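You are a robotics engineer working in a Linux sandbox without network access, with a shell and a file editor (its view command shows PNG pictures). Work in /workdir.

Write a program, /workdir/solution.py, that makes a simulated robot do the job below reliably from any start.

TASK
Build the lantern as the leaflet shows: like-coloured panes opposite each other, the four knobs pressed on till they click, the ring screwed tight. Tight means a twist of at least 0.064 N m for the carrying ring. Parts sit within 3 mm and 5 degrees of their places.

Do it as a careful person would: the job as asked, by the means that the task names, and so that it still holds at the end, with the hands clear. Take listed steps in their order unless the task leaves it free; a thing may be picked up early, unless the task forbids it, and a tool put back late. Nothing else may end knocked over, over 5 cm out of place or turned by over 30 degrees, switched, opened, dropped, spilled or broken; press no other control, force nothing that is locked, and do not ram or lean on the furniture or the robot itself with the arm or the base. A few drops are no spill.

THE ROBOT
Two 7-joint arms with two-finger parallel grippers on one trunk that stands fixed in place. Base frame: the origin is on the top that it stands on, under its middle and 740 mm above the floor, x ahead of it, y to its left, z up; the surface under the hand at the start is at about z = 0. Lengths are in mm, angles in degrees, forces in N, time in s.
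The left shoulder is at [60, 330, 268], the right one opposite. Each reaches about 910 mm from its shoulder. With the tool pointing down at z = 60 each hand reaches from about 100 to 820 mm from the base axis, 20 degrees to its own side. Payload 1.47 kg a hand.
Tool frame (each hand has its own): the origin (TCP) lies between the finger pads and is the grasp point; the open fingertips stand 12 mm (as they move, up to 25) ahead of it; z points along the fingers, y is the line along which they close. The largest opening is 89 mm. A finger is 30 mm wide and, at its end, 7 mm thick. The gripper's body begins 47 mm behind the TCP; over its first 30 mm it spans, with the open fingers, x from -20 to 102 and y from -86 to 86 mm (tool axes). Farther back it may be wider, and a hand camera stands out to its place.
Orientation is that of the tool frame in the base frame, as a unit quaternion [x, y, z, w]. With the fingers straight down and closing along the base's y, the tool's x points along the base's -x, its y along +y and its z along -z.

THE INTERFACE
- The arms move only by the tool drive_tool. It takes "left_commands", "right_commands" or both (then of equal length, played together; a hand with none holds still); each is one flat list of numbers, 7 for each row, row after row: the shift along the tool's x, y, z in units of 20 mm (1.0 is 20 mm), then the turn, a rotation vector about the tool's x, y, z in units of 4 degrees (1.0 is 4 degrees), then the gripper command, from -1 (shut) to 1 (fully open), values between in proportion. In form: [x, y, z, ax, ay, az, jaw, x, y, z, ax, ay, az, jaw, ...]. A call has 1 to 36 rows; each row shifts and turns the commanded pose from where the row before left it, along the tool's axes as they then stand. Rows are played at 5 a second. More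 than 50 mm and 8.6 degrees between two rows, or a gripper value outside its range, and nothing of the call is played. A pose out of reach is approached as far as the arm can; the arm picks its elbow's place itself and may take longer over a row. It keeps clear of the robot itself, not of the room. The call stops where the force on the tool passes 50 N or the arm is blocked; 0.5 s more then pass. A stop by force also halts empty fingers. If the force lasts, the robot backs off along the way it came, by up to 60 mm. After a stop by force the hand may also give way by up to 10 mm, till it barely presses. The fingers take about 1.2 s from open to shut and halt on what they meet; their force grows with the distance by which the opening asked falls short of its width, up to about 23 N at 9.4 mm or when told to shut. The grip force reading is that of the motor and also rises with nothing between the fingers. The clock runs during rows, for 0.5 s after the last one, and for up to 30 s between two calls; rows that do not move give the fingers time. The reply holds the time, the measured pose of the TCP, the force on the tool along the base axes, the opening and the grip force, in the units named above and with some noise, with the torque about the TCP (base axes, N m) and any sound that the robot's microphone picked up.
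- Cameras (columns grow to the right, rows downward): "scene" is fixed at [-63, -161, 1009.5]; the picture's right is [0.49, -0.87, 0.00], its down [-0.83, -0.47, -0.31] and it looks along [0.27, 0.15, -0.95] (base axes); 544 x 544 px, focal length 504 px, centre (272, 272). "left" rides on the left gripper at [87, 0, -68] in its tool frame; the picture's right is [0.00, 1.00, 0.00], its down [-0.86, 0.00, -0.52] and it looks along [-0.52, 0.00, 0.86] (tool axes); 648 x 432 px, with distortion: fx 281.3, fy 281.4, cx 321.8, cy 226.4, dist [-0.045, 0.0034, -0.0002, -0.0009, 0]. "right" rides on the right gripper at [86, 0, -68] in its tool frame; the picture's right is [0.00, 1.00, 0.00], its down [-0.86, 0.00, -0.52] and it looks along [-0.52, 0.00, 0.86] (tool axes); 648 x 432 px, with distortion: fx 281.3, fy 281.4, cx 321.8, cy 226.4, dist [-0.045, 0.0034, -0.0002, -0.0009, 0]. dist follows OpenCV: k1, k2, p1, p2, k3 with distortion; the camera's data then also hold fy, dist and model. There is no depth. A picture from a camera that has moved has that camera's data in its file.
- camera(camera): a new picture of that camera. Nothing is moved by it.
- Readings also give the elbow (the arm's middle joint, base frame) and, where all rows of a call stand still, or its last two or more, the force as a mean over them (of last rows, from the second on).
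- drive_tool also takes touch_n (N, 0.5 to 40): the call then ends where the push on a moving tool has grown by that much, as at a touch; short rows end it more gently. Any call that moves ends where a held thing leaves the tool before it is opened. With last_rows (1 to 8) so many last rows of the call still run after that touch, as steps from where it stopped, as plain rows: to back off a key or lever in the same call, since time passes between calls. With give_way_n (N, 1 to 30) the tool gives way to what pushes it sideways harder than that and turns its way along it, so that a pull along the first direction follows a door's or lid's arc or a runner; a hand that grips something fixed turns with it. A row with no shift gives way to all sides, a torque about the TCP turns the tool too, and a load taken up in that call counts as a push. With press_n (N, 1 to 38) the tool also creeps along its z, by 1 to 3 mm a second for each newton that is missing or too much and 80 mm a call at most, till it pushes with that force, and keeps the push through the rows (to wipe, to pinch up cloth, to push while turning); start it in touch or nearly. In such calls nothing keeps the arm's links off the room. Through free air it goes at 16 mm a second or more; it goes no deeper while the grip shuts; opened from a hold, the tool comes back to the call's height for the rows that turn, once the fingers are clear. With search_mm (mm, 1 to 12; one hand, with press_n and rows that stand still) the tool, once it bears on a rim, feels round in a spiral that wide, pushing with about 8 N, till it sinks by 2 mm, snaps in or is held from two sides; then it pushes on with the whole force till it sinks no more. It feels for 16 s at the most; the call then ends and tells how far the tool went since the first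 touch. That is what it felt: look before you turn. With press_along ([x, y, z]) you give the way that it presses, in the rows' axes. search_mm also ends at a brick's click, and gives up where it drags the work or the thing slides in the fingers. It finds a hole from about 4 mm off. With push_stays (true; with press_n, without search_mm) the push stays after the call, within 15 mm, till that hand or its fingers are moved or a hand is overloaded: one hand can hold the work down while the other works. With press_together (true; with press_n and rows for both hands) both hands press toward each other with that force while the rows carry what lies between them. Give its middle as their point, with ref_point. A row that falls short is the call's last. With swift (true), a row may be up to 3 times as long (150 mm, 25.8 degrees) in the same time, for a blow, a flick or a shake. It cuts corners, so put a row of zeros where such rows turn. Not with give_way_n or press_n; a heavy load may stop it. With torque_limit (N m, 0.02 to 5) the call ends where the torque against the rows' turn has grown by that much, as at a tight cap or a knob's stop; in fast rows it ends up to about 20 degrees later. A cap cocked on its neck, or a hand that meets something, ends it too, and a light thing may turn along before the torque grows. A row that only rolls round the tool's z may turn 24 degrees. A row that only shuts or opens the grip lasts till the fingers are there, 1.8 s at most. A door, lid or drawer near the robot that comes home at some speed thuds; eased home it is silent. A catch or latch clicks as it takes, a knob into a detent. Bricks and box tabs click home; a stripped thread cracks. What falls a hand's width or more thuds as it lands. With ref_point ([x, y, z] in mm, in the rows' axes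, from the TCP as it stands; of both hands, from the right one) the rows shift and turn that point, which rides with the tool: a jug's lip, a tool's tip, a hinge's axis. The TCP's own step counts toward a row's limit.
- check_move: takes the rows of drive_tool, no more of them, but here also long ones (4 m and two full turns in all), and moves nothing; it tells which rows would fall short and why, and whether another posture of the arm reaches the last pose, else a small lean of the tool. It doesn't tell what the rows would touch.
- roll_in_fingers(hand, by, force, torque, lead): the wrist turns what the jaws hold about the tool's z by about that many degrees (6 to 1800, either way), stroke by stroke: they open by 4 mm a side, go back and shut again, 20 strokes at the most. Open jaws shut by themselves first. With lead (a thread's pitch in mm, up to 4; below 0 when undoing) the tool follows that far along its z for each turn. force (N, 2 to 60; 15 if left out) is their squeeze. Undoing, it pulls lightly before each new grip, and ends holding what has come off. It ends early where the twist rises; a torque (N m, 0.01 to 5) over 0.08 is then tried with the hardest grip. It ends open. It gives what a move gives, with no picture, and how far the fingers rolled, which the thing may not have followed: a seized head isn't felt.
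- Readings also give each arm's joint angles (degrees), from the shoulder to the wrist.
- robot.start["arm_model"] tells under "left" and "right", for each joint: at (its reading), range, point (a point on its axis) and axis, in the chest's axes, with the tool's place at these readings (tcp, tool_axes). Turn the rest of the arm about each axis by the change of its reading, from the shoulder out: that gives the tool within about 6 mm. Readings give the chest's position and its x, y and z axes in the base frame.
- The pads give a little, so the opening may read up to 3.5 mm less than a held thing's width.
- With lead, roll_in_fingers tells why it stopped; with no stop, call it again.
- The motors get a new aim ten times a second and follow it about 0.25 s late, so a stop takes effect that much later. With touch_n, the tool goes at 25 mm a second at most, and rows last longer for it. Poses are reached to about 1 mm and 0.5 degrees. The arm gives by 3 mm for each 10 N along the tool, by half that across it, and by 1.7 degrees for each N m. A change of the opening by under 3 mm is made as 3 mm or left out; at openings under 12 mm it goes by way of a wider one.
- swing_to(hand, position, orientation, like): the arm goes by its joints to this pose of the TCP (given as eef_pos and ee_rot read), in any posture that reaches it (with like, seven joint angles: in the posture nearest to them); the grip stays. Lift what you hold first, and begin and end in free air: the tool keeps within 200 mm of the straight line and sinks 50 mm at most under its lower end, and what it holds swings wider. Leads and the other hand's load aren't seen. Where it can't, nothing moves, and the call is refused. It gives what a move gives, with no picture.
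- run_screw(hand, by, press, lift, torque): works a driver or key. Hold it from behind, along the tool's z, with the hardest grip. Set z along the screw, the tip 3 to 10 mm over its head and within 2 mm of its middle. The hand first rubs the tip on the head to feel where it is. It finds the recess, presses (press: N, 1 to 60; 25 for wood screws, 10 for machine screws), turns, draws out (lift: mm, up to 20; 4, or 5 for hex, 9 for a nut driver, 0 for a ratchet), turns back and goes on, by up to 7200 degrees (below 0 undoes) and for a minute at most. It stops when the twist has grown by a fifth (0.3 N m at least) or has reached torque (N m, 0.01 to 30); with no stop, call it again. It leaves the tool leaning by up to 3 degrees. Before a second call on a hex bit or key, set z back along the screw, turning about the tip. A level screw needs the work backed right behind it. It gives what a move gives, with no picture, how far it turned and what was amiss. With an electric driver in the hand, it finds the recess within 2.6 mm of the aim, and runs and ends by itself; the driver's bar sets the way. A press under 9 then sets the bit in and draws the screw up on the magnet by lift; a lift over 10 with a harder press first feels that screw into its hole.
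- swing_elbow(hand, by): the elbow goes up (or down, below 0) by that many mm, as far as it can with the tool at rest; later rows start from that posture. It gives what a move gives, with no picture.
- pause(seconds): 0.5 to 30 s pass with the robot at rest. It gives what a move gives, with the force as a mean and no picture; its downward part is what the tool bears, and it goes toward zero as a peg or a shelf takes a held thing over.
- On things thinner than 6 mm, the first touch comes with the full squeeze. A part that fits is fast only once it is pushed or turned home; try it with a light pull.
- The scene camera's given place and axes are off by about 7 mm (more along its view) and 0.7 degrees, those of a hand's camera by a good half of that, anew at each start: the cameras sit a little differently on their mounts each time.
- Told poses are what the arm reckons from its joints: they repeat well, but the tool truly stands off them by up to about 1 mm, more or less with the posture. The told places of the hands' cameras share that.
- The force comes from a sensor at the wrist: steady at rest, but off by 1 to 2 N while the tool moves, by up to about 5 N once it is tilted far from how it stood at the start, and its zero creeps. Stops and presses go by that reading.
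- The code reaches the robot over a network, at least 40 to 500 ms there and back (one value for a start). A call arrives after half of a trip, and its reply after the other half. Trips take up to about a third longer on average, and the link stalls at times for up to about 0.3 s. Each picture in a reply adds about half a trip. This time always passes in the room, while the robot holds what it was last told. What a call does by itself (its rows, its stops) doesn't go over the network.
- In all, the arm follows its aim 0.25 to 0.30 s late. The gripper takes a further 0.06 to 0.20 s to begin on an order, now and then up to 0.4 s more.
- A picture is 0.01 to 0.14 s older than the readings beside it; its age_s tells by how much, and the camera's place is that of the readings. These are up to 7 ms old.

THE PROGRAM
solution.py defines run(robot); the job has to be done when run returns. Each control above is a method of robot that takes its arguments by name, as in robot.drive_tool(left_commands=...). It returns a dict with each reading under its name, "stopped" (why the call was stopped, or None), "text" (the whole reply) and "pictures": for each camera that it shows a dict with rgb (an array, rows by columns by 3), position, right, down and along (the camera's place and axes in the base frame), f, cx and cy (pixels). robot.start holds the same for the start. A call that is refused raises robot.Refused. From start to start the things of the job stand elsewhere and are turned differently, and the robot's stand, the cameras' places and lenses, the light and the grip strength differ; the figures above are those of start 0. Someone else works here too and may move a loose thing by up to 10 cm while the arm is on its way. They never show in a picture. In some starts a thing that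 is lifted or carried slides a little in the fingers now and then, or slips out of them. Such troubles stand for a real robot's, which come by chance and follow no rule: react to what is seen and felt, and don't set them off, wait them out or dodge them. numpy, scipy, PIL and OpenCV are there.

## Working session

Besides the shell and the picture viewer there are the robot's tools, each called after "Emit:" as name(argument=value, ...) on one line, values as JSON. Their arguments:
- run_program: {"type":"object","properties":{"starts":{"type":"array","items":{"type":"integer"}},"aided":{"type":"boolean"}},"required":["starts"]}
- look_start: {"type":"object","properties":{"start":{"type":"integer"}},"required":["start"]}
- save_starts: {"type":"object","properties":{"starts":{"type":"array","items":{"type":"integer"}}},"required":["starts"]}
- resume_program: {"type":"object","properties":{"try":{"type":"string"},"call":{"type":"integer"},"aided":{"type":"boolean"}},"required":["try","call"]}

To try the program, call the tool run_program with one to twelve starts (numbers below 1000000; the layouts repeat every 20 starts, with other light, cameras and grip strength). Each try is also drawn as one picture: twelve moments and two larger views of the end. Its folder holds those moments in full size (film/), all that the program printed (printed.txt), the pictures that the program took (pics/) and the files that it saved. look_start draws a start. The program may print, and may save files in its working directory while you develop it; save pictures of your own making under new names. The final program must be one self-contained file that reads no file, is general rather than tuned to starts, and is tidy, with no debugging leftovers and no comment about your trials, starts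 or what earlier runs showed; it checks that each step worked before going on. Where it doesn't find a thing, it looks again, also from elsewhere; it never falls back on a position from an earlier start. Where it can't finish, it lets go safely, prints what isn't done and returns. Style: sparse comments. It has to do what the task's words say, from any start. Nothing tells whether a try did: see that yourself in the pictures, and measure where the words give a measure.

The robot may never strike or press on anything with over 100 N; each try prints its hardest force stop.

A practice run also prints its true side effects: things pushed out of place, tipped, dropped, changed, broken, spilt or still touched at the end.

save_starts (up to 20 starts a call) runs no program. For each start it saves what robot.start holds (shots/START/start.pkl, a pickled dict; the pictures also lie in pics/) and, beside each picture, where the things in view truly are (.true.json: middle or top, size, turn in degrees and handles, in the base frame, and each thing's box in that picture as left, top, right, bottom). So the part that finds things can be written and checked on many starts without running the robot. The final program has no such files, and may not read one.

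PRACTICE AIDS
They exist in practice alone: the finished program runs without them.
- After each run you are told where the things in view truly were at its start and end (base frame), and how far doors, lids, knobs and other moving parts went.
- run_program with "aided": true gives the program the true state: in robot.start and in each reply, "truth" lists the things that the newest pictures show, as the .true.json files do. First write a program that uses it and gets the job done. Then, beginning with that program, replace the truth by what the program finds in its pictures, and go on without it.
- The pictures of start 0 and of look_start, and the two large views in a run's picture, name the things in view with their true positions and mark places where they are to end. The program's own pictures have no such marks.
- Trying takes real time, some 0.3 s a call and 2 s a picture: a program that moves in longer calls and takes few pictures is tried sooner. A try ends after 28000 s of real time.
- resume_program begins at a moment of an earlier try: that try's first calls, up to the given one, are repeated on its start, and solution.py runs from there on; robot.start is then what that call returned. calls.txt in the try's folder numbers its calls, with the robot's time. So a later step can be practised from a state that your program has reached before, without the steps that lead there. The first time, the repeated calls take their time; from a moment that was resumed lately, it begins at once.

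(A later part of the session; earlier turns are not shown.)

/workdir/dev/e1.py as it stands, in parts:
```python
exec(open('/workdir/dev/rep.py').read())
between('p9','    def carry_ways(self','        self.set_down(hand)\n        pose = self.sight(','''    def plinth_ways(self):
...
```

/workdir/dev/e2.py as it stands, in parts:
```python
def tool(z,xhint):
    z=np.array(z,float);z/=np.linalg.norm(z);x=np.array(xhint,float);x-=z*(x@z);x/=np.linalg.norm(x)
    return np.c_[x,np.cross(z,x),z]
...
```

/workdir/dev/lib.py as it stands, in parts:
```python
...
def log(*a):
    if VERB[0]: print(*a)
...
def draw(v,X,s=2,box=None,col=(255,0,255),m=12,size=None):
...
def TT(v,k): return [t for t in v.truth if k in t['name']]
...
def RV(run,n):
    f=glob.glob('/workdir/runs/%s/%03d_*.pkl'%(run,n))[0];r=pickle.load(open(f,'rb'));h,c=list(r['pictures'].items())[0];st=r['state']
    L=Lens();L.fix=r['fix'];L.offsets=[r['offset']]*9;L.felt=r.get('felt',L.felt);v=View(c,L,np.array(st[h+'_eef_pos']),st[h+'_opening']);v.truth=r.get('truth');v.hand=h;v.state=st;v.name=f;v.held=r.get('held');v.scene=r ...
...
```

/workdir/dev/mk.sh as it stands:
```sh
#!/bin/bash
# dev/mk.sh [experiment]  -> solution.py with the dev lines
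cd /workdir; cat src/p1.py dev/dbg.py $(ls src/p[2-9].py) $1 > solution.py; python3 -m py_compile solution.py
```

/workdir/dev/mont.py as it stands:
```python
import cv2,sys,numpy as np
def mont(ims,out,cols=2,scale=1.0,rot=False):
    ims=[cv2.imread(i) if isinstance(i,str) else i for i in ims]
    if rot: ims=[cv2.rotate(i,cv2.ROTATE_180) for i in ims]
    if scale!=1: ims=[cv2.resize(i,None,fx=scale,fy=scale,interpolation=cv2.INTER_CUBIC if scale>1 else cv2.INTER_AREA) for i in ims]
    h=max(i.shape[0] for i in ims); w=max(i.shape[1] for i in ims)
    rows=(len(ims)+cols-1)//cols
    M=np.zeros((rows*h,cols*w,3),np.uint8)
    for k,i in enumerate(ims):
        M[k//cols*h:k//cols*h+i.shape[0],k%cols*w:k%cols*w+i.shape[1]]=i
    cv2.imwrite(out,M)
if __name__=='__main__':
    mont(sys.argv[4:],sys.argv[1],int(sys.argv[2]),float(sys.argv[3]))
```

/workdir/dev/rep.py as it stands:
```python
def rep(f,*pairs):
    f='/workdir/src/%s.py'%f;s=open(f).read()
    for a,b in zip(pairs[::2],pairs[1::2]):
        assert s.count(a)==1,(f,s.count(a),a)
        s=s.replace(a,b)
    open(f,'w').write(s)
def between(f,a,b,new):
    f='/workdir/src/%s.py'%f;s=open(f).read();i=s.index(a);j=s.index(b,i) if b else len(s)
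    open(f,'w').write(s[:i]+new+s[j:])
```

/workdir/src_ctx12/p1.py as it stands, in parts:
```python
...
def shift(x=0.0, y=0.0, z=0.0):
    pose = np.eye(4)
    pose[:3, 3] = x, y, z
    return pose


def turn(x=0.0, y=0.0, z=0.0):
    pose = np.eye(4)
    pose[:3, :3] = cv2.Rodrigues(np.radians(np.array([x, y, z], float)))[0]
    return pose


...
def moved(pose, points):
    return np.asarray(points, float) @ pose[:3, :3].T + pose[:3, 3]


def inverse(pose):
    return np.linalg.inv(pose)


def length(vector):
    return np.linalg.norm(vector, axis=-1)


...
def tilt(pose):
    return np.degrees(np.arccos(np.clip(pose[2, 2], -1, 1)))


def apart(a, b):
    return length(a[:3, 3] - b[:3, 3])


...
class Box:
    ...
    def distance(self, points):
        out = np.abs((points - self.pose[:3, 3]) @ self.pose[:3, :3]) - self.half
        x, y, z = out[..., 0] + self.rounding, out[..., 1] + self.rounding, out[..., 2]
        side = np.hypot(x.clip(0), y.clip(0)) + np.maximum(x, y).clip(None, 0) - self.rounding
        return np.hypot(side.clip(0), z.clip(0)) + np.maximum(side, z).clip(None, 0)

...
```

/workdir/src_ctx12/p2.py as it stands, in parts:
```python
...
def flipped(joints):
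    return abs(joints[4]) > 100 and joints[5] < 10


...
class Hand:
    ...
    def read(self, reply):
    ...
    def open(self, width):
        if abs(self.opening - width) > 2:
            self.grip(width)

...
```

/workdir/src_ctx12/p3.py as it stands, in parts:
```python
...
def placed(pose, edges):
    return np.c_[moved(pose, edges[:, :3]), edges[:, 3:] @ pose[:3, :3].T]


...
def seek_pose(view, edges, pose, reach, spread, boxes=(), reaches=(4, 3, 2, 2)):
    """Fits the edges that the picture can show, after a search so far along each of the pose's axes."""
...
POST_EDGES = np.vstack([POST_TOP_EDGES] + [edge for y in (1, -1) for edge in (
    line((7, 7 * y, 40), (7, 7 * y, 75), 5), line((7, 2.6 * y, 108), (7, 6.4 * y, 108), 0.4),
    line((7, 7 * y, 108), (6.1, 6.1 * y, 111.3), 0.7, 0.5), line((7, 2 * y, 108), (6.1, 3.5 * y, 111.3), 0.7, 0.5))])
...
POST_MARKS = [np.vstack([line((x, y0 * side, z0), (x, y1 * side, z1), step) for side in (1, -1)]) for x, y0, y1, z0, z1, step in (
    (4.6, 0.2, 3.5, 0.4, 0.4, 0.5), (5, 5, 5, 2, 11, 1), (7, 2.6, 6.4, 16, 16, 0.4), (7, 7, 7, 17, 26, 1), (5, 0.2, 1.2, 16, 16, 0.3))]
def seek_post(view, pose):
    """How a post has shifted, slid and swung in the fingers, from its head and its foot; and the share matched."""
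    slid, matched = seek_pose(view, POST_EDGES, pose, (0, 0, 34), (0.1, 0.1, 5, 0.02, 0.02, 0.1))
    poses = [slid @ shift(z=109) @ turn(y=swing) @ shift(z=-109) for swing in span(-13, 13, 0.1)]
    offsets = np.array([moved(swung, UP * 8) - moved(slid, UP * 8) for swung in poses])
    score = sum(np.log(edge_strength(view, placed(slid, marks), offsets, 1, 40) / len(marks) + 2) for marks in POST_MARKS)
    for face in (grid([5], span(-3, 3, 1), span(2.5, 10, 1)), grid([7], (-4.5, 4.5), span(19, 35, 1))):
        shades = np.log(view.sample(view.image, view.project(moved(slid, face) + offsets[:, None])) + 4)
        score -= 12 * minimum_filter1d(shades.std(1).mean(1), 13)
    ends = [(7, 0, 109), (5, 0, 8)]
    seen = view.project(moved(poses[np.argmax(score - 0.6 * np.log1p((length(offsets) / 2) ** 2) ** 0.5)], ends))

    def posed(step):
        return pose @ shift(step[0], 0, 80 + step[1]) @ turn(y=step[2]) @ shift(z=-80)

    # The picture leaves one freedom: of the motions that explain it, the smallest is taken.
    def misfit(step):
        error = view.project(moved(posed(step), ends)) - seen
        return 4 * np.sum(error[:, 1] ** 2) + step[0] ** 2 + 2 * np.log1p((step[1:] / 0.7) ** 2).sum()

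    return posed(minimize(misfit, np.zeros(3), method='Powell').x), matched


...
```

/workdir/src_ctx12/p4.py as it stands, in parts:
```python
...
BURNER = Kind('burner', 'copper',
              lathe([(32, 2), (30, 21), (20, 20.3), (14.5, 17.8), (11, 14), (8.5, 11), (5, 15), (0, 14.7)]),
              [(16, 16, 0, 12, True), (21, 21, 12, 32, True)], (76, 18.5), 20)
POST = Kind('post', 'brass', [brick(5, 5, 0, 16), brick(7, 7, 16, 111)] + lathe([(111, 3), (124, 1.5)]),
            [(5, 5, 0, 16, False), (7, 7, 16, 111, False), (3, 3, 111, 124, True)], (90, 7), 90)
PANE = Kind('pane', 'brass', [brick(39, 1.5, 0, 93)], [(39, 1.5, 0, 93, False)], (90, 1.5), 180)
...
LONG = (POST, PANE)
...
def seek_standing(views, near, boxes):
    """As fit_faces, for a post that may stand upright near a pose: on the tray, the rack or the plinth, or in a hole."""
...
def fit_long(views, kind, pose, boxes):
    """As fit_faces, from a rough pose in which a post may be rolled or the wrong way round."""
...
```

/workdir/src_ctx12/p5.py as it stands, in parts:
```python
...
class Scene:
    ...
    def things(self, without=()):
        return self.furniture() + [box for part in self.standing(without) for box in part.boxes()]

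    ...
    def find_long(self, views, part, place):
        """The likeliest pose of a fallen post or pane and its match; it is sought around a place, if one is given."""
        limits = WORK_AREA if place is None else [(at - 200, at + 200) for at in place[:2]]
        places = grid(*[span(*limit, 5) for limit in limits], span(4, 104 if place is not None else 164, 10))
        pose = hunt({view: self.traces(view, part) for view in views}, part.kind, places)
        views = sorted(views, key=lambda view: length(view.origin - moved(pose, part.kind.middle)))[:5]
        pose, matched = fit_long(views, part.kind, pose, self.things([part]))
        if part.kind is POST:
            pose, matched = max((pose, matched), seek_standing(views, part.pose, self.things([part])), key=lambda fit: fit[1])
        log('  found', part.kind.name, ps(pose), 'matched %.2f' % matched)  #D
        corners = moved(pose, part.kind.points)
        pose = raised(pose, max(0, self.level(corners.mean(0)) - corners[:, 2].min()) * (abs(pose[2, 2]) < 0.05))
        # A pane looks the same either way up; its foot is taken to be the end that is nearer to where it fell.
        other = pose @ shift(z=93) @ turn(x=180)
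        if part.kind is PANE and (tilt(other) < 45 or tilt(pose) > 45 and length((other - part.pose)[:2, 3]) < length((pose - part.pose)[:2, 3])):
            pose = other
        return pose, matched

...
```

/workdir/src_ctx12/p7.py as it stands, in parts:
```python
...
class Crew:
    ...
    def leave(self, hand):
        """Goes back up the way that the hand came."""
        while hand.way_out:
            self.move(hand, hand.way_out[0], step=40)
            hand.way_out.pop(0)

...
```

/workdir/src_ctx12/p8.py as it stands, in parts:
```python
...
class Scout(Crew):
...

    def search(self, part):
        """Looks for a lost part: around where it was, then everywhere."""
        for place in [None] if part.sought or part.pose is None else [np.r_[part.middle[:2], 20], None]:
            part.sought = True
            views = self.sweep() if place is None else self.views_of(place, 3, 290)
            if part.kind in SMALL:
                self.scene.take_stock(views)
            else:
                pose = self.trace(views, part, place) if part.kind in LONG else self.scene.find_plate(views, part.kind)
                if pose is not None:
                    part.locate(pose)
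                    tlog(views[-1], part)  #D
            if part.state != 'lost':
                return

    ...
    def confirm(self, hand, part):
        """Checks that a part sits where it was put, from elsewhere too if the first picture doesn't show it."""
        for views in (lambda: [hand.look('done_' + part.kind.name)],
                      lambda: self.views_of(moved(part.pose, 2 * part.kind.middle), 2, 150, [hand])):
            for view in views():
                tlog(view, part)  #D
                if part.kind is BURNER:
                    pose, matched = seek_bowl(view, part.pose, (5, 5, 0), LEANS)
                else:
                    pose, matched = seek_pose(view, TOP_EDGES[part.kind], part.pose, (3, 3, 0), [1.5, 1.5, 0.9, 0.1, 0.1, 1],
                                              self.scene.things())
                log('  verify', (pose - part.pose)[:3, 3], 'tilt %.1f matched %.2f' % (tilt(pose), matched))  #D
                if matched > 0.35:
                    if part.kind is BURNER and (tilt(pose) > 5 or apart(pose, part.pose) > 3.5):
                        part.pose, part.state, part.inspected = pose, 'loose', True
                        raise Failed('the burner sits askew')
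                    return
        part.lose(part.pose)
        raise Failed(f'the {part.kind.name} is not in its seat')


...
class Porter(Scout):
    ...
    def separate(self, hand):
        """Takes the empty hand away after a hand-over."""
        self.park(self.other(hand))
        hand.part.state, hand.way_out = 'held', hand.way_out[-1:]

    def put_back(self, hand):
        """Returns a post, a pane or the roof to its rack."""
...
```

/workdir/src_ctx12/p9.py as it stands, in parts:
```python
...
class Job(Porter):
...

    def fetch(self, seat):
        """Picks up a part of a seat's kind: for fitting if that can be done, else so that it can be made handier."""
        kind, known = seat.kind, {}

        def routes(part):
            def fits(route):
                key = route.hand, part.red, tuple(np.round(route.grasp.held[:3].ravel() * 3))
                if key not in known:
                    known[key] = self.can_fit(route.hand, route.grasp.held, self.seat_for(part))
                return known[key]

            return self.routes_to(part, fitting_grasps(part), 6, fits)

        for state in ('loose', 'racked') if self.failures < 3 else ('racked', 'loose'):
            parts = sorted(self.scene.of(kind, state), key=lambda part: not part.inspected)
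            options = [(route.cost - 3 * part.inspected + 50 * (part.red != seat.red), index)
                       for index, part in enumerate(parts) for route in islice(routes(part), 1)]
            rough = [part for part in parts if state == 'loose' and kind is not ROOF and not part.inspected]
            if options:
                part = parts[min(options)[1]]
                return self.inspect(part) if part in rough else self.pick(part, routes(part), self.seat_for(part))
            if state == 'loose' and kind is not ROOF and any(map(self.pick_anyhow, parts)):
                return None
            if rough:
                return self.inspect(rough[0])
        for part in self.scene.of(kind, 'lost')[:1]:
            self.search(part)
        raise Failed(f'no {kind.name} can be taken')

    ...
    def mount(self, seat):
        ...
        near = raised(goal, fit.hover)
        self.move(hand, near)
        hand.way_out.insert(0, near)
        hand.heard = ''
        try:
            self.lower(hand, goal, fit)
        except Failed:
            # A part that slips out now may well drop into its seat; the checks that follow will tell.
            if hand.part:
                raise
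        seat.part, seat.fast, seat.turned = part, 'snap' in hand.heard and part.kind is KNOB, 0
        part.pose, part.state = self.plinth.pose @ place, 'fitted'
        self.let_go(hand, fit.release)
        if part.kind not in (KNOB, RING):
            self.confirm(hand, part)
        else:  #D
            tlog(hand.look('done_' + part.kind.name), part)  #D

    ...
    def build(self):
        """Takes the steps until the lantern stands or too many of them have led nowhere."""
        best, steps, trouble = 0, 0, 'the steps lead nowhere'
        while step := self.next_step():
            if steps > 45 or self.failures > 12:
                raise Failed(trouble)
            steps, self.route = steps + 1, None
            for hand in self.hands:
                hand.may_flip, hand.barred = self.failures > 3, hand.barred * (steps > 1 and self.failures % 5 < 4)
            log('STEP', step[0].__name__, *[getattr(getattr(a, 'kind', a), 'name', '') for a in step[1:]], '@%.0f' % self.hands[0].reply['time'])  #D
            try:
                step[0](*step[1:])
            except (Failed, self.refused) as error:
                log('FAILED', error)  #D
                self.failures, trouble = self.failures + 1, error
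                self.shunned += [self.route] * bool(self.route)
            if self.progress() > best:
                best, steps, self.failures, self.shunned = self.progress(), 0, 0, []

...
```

```bash
cd /workdir; cat > dev/t71.py <<'E'
import sys;sys.path.insert(0,'/workdir/dev')
from lib import *
ims=[]
for run in sorted(glob.glob('runs/024*')):
    L=open(run+'/log.txt').read()
    for m in re.finditer(r'STEP separate.*?pic (\d+)_over_(post|pane)',L,re.S):
        if m.group(2)=='pane': continue
        v=RV(run[5:],int(m.group(1)));P=v.tool@v.held;p,q=seek_post(v,P)
        t=min(TT(v,'post'),key=lambda t:length(moved(P,POST.middle)-t['centre']))
        e=lambda p:((moved(p,POST.middle)-t['centre'])@v.tool[:3,:3]).round(1)
        print(run[5:],m.group(1),'before',e(P),'after',e(p),'tilt',t['tilt'],'%.1f q %.2f'%(tilt(p),q))
        ims.append(draw(v,placed(p,np.vstack([POST_EDGES]+POST_MARKS))[::3],s=1.6,box=(270,170,380,420)))
cv2.imwrite('pics/m.png',np.vstack([np.hstack((ims+[ims[0]*0]*9)[i:i+6]) for i in (0,6)]))
E
python3 dev/t71.py
```

```text
024_start120 046 before [-1.  -1.4  1.2] after [-0.6 -1.4  1.1] tilt 1 1.7 q 0.48
024_start120 057 before [0.1 0.2 3.6] after [-0.   0.2  0.9] tilt 1 0.5 q 0.50
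024_start123 049 before [-0.9 -0.4 -2.1] after [ 1.  -0.4 -1.9] tilt 3 1.5 q 0.65
024_start123 060 before [ 0.6  0.5 -0.9] after [ 0.4  0.5 -0.8] tilt 0 0.2 q 0.59
024_start134 041 before [-0.2 -0.6  0.3] after [ 0.9 -0.7 -8.7] tilt 1 3.6 q 0.33
024_start134 054 before [ 0.4 -1.2 -1.4] after [ 1.  -1.2 -1. ] tilt 0 0.3 q 0.62
024_start135 041 before [-5.3  0.3 -1.3] after [-3.9  0.4  4.2] tilt 1 2.1 q 0.44
024_start137 037 before [ 0.3 -0.4 -1. ] after [ 1.  -0.4 -0.7] tilt 1 0.2 q 0.34
024_start137 048 before [ 1.6  0.5 -0.6] after [ 0.4  0.5 -0.7] tilt 2 1.6 q 0.79
024_start139 050 before [ 0.7 -1.  -2.3] after [ 0.5 -1.  -5.7] tilt 2 0.4 q 0.28
```

View /workdir/pics/m.png

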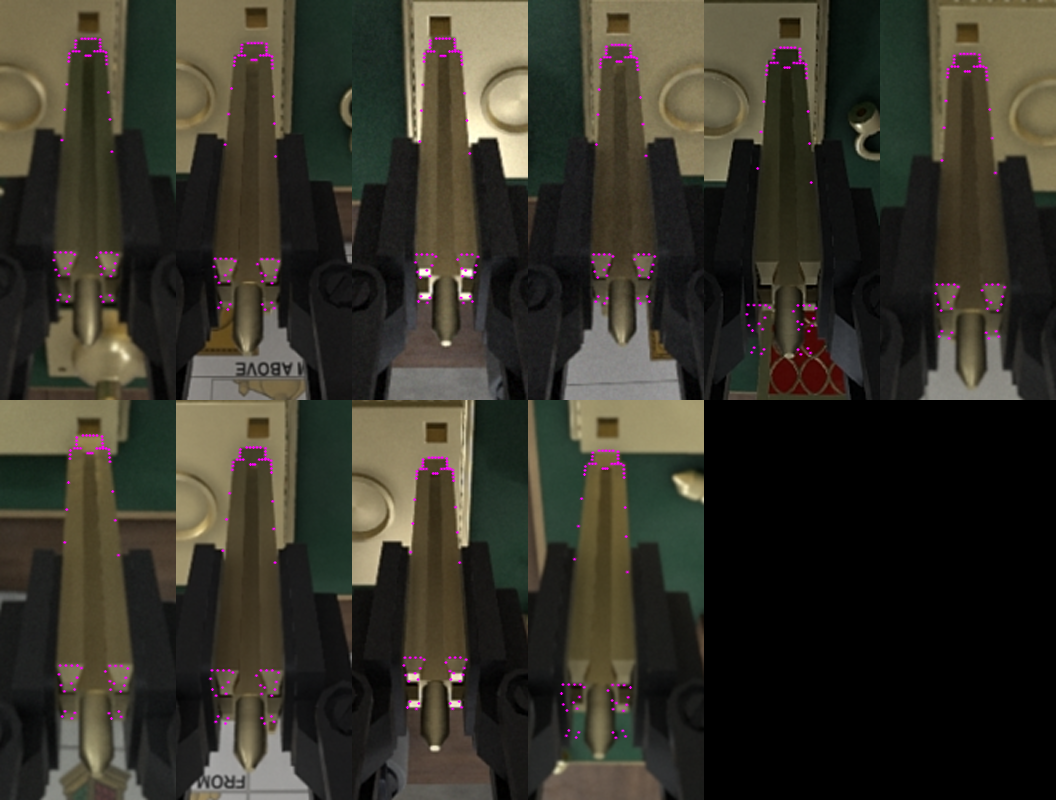

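```bash
cd /workdir; python3 - <<'E'
exec(open('/workdir/dev/rep.py').read())
rep('p3',"seek_pose(view, POST_EDGES, pose, (0, 0, 34), (0.1, 0.1, 5, 0.02, 0.02, 0.1))","seek_pose(view, POST_EDGES, pose @ shift(z=-14), (0, 1.2, 20), (0.1, 0.5, 5, 0.3, 0.02, 0.1))",
'''        return pose @ shift(step[0], 0, 80 + step[1]) @ turn(y=step[2]) @ shift(z=-80)
''','''        return unslid @ shift(step[0], 0, 80 + step[1]) @ turn(y=step[2]) @ shift(z=-80)
''','''    def posed(step):
        return unslid''','''    unslid = slid @ shift(z=(inverse(slid) @ pose)[2, 3])

    def posed(step):
        return unslid''')
E
python3 dev/t71.py;python3 dev/t68.py | grep -v "tilt 1 swing -\?0\." | cut -c1-75 | grep -v "^0[0-9][0-9]_start[0-9]*[lr] " | paste - -
```

```text
024_start120 046 before [-1.  -1.4  1.2] after [-0.7 -0.8  1.1] tilt 1 1.8 q 0.71
024_start120 057 before [0.1 0.2 3.6] after [-0.   0.6  1. ] tilt 1 0.6 q 0.75
024_start123 049 before [-0.9 -0.4 -2.1] after [ 1.  -0.4 -1.9] tilt 3 1.5 q 0.64
024_start123 060 before [ 0.6  0.5 -0.9] after [ 0.4  0.5 -0.8] tilt 0 0.3 q 0.61
024_start134 041 before [-0.2 -0.6  0.3] after [-0.7  0.7  0.3] tilt 1 0.4 q 0.66
024_start134 054 before [ 0.4 -1.2 -1.4] after [ 1.  -1.1 -1. ] tilt 0 0.4 q 0.62
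024_start135 041 before [-5.3  0.3 -1.3] after [-3.9  1.   4.2] tilt 1 2.0 q 0.60
024_start137 037 before [ 0.3 -0.4 -1. ] after [ 0.9  0.5 -0.7] tilt 1 0.3 q 0.50
024_start137 048 before [ 1.6  0.5 -0.6] after [ 0.4  0.6 -0.7] tilt 2 1.6 q 0.85
024_start139 050 before [ 0.7 -1.  -2.3] after [ 0.9 -0.2 -1.9] tilt 2 2.1 q 0.72
021_start81/037_o tilt 0 swing -2.2 m 0.59 [-1.52 -0.57] [ 1.54 -0.61]	021_start88/052_o tilt 7 swing -6.4 m 0.58 [-4.28  0.02] [6.07 0.12]
021_start88/053_o tilt 6 swing -5.9 m 0.58 [-2.29  0.52] [6.82 0.57]	022_start117/045_ tilt 11 swing -10.9 m 0.52 [-5.04  0.42] [9.22 0.41]
022_start117/062_ tilt 1 swing -1.1 m 0.75 [-1.38  1.05] [0.49 1.07]	022_start117/066_ tilt 2 swing 0.6 m 0.84 [-1.7  0.4] [-2.62  0.3 ]
022_start117/069_ tilt 1 swing -1.7 m 0.71 [-2.87  0.08] [-0.38 -0.22]	024_start120/046_ tilt 1 swing -1.6 m 0.71 [-1.51 -0.72] [ 0.57 -0.39]
024_start123/049_ tilt 3 swing -1.6 m 0.64 [-0.55  0.59] [3.11 0.75]	024_start134/042_ tilt 4 swing 3.9 m 0.67 [ 2.73 -0.44] [-2.72  0.64]
024_start134/043_ tilt 5 swing 4.4 m 0.77 [ 1.73 -1.2 ] [-4.38 -0.33]	024_start135/041_ tilt 1 swing -1.9 m 0.60 [-5.97 -0.16] [-2.51  0.5 ]
024_start137/048_ tilt 2 swing 1.9 m 0.85 [ 1.87 -0.08] [-1.29 -0.03]	024_start139/050_ tilt 2 swing 2.3 m 0.72 [ 1.67 -0.39] [-0.57  0.17]
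024_start139/051_ tilt 4 swing 4.7 m 0.53 [ 2.23 -0.98] [-3.16  0.09]	103 [-0.53 -0.07 -0.26 -0.08 -0.14 -0.32] [0.86 0.57 0.64 0.55 0.35 0.74]
```

```bash
cd /workdir; awk '/DROP pane/{c++} c==2' runs/024_start137/log.txt | grep -v "refused\|no flight\|^ route" | sed -n '1,4p;7,14p' | cut -c1-130; awk '/DROP pane/{c++} c==2' runs/024_start137/log.txt | grep "load pane\|held pane\|probe\|pressed\|STEP" | cut -c1-100 | awk '!/probe/ || NR%4==0' | head -40
```

```text
DROP pane (324.4 -260.3 60.6 | yaw -179.3 tilt 0.6 dir -79)
  666.1 l [ 326.4 -260.5  141.8] e [ 1.5  0.8 -0.1] F [-0.3  0.  -0.6] Tz 0.0 op 10.9 
  667.3 l [ 326.4 -260.4  141.6] e [ 1.5  0.9 -0.3] F [-0.3  0.3 -0.5] Tz 0.0 op 3.5 
STEP mount pane @667
  674.2 l [250.7 -35.6 258.8] e [ 0.1  0.3 -0.3] F [-0.3 -0.1 -1.2] Tz 0.0 op 3.5 
  pic 062_over_pane
  load pane [0.  0.  0.5] [ 0.  0. -0.] q 1.00
  held pane at [251.3 -37.5 223.8] tilt 0 dir 93 TRUE d [ -1.7 -29.5  30.8] tilt 41 yaw 88.0
  lantern [ 0.5  0.2 -0.3] 0.0 matched 0.66 1
  675.7 l [250.6 -35.7 259.8] e [-0.5  0.   0.2] F [-0.2 -0.1 -1.1] Tz 0.0 op 3.5 
  677.5 l [251.1 -36.  246.1] e [-0.  -0.3 16.5] F [ 0.  -0.9 -0.7] Tz -0.01 op 3.2 {'touch_n': 6} stopped in row 5 (left hand): t
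  probe 0.0 0.0 short by 114.5 [ 0.2 -0.8  0.4]
STEP mount pane @667
  load pane [0.  0.  0.5] [ 0.  0. -0.] q 1.00
  held pane at [251.3 -37.5 223.8] tilt 0 dir 93 TRUE d [ -1.7 -29.5  30.8] tilt 41 yaw 88.0
  probe 0.0 0.0 short by 114.5 [ 0.2 -0.8  0.4]
STEP mount pane @678
  load pane [ 0.9  0.1 23. ] [0. 0. 0.] q 1.00
  held pane at [251.9 -36.2 201.3] tilt 0 dir -140 TRUE d [ 0.9 20.8  9.3] tilt 51 yaw -93.0
  probe 0.0 0.0 short by 92.9 [-0.4  1.   1.2]
  pressed, short by 88.8
  probe -1.2 -2.0 short by 20.6 [-1.  -0.6  1.2]
  pressed, short by 20.2
STEP mount pane @731
  load pane [-0.1  0.2 25.5] [-0. -0. -0.] q 1.00
  held pane at [251.1 -37.2 198.5] tilt 0 dir 17 TRUE d [  3.1  17.8 -15.5] tilt 55 yaw -100.0
  pressed, short by 63.7
STEP mount pane @754
  load pane [ 2.2  0.2 30.5] [ 0.  0. -0.] q 1.00
  held pane at [251.2 -35.4 193.5] tilt 0 dir -2 TRUE d [  2.2  18.6 -46.5] tilt 56 yaw -99.0
  pressed, short by 34.3
STEP mount pane @780
  load pane [ 1.2  0.2 26.5] [ 0. -0.  0.] q 1.00
  held pane at [251.3 -37.1 198. ] tilt 0 dir 87 TRUE d [  2.3  18.9 -73. ] tilt 57 yaw -98.0
  pressed, short by 7.3
STEP mount pane @808
  load pane [-0.8 -0.  -0.5] [ 0.  0. -0.] q 1.00
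  held pane at [250.9 -37.9 224.9] tilt 0 dir 41 TRUE d [  2.9  18.1 -73.1] tilt 58 yaw -99.0
  probe 0.0 0.0 short by 8.1 [0.3 0.8 1.7]
  pressed, short by 7.1
STEP mount pane @836
  load pane [-1.  0.  0.] [ 0. -0. -0.] q 1.00
  held pane at [251.2 -37.3 224.1] tilt 0 dir 13 TRUE d [ -3.8 -17.3 -72.9] tilt 58 yaw 81.0
  pressed, short by 4.7
STEP fetch pane @868
STEP mount pane @887
  load pane [ 0.2 -0.   0. ] [ 0. -0.  0.] q 1.00
  held pane at [337.1 -39.4 224.1] tilt 0 dir 46 TRUE d [ 0.1 -0.4  0.1] tilt 0 yaw 89.0
  pressed, short by 9.3
STEP mount pane @916
  load pane [-1.5  0.   3.5] [0. 0. 0.] q 1.00
  held pane at [337.8 -45.4 222. ] tilt 0 dir 73 TRUE d [-1.2 -2.4 -3. ] tilt 1 yaw -90.0
```

```bash
cd /workdir; python3 - <<'E'
exec(open('/workdir/dev/rep.py').read())
rep('p8',"if matched > 0.35:\n                    if part.kind is BURNER","if matched > (0.6 if part.kind is PANE else 0.35):\n                    if part.kind is BURNER",
"""hand.part.state, hand.way_out = 'held', hand.way_out[-1:]
""","""hand.part.state, hand.way_out = 'held', hand.way_out[-1:]
        self.leave(hand)
""")
rep('p9',"""            if hand.part:
                raise
""","""            if hand.part or part.kind in LONG:
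                raise
""","""hand.may_flip, hand.barred = self.failures > 3, hand.barred * (steps > 1 and self.failures % 5 < 4)
""","""hand.may_flip = self.failures > 3 or hand.part is not None and flipped(hand.joints)
                hand.barred = hand.barred * (steps > 1 and self.failures % 5 < 4)
""","""    def fetch(self, seat):""","""    def search(self, part):
        \"\"\"Also sees whether a lost post or pane has dropped into its seat.\"\"\"
        super().search(part)
        if part.kind in LONG and part.state == 'loose' and part.upright:
            for seat in self.seats:
                if seat.kind is part.kind and not seat.filled and seat.red == part.red and apart(part.pose, self.plinth.pose @ seat.pose) < 3:
                    seat.part, part.state = part, 'fitted'

    def fetch(self, seat):""")
rep('p5',"""        pose, matched = fit_long(views, part.kind, pose, self.things([part]))
        if part.kind is POST:
            pose, matched = max((pose, matched), seek_standing(views, part.pose, self.things([part])), key=lambda fit: fit[1])
""","""        boxes = self.things([part])
        fits = [fit_long(views, part.kind, pose, boxes)] + ([seek_standing(views, part.pose, boxes)] if part.kind is POST else [])
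        fits = [(pose, matched * all(box.distance(moved(pose, part.kind.middle)) > 0 for box in boxes)) for pose, matched in fits]
        pose, matched = max(fits, key=lambda fit: fit[1])
""")
E
grep -h "verify" runs/02[12]*/log.txt -B3 | grep -A3 "done_pane" | grep verify | awk '{print $NF}' | sort | head -12 | tr '\n' ' '; python3 - <<'E'
exec(open('/workdir/dev/lib.py').read())
for r in ('021_start81','021_start83','021_start85','021_start87','021_start88','021_start89','021_start90','021_start96','022_start100','022_start102','022_start104','022_start106','022_start111','022_start112','022_start113','022_start117'):
    L=open('runs/%s/log.txt'%r).read().split('\n')
    for i,l in enumerate(L):
        if re.match('FAILED the (knob|ring|roof|burner) slipped',l):
            st=[x for x in L[:i] if x.startswith('STEP')][-1];nx=[x for x in L[i:] if x.startswith('  loose')][:1]
            print(r,st,L[i-1][8:36],nx)
E
```

```text
0.38 0.62 0.64 0.64 0.67 0.67 0.69 0.69 0.69 0.72 0.72 0.72 021_start81 STEP mount roof @452 l [288.2 176.5 293.6] e [ -2 ['  loose roof at [268.5 265.1  44.9] tilt 0 dir 145 TRUE d [ 0.5  0.1 -0.1] tilt 0 yaw -81.0']
021_start83 STEP put_down right @1272  r [448.7 106.4 275.2] e [ 0 ['  loose ring LEAN at [463.  112.   13.3] tilt 122 dir -12 TRUE d [-0.  -1.   0.3] tilt 120 yaw -105.0']
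021_start88 STEP put_down left @885 l [ 265.4 -138.   277.6] e [ ['  loose knob at [ 269.4 -129.9   20. ] tilt 87 dir 156 TRUE d [-0.6  2.1  0. ] tilt 92 yaw 99.0']
022_start104 STEP fetch knob @856 r [243.2  19.4  59.8] e [0.3 ['  loose knob at [248.3   6.2  20. ] tilt 87 dir -176 TRUE d [-1.7 -0.8  0. ] tilt 87 yaw 101.0']
022_start111 STEP mount knob @879 r [294.2 218.4  97. ] e [  - ['  loose knob at [288.2 220.7  20. ] tilt 87 dir -8 TRUE d [-0.8 -0.3  0. ] tilt 92 yaw 48.0']
022_start111 STEP mount knob @879 r [296.1 218.9 259.2] e [  0 ['  loose knob at [289.3 223.1  20. ] tilt 87 dir -8 TRUE d [ 0.3 -0.9  0. ] tilt 87 yaw 83.0']
```

```bash
cd /workdir; bash dev/mk.sh; rm -rf runs/00[1-9]_* ; df -h /workdir | tail -1; free -m | head -2
```

```text
/dev/vda        252G  6.3G   75G   8% /
               total        used        free      shared  buff/cache   available
Mem:            3984         375        3023          13         830        3609
```

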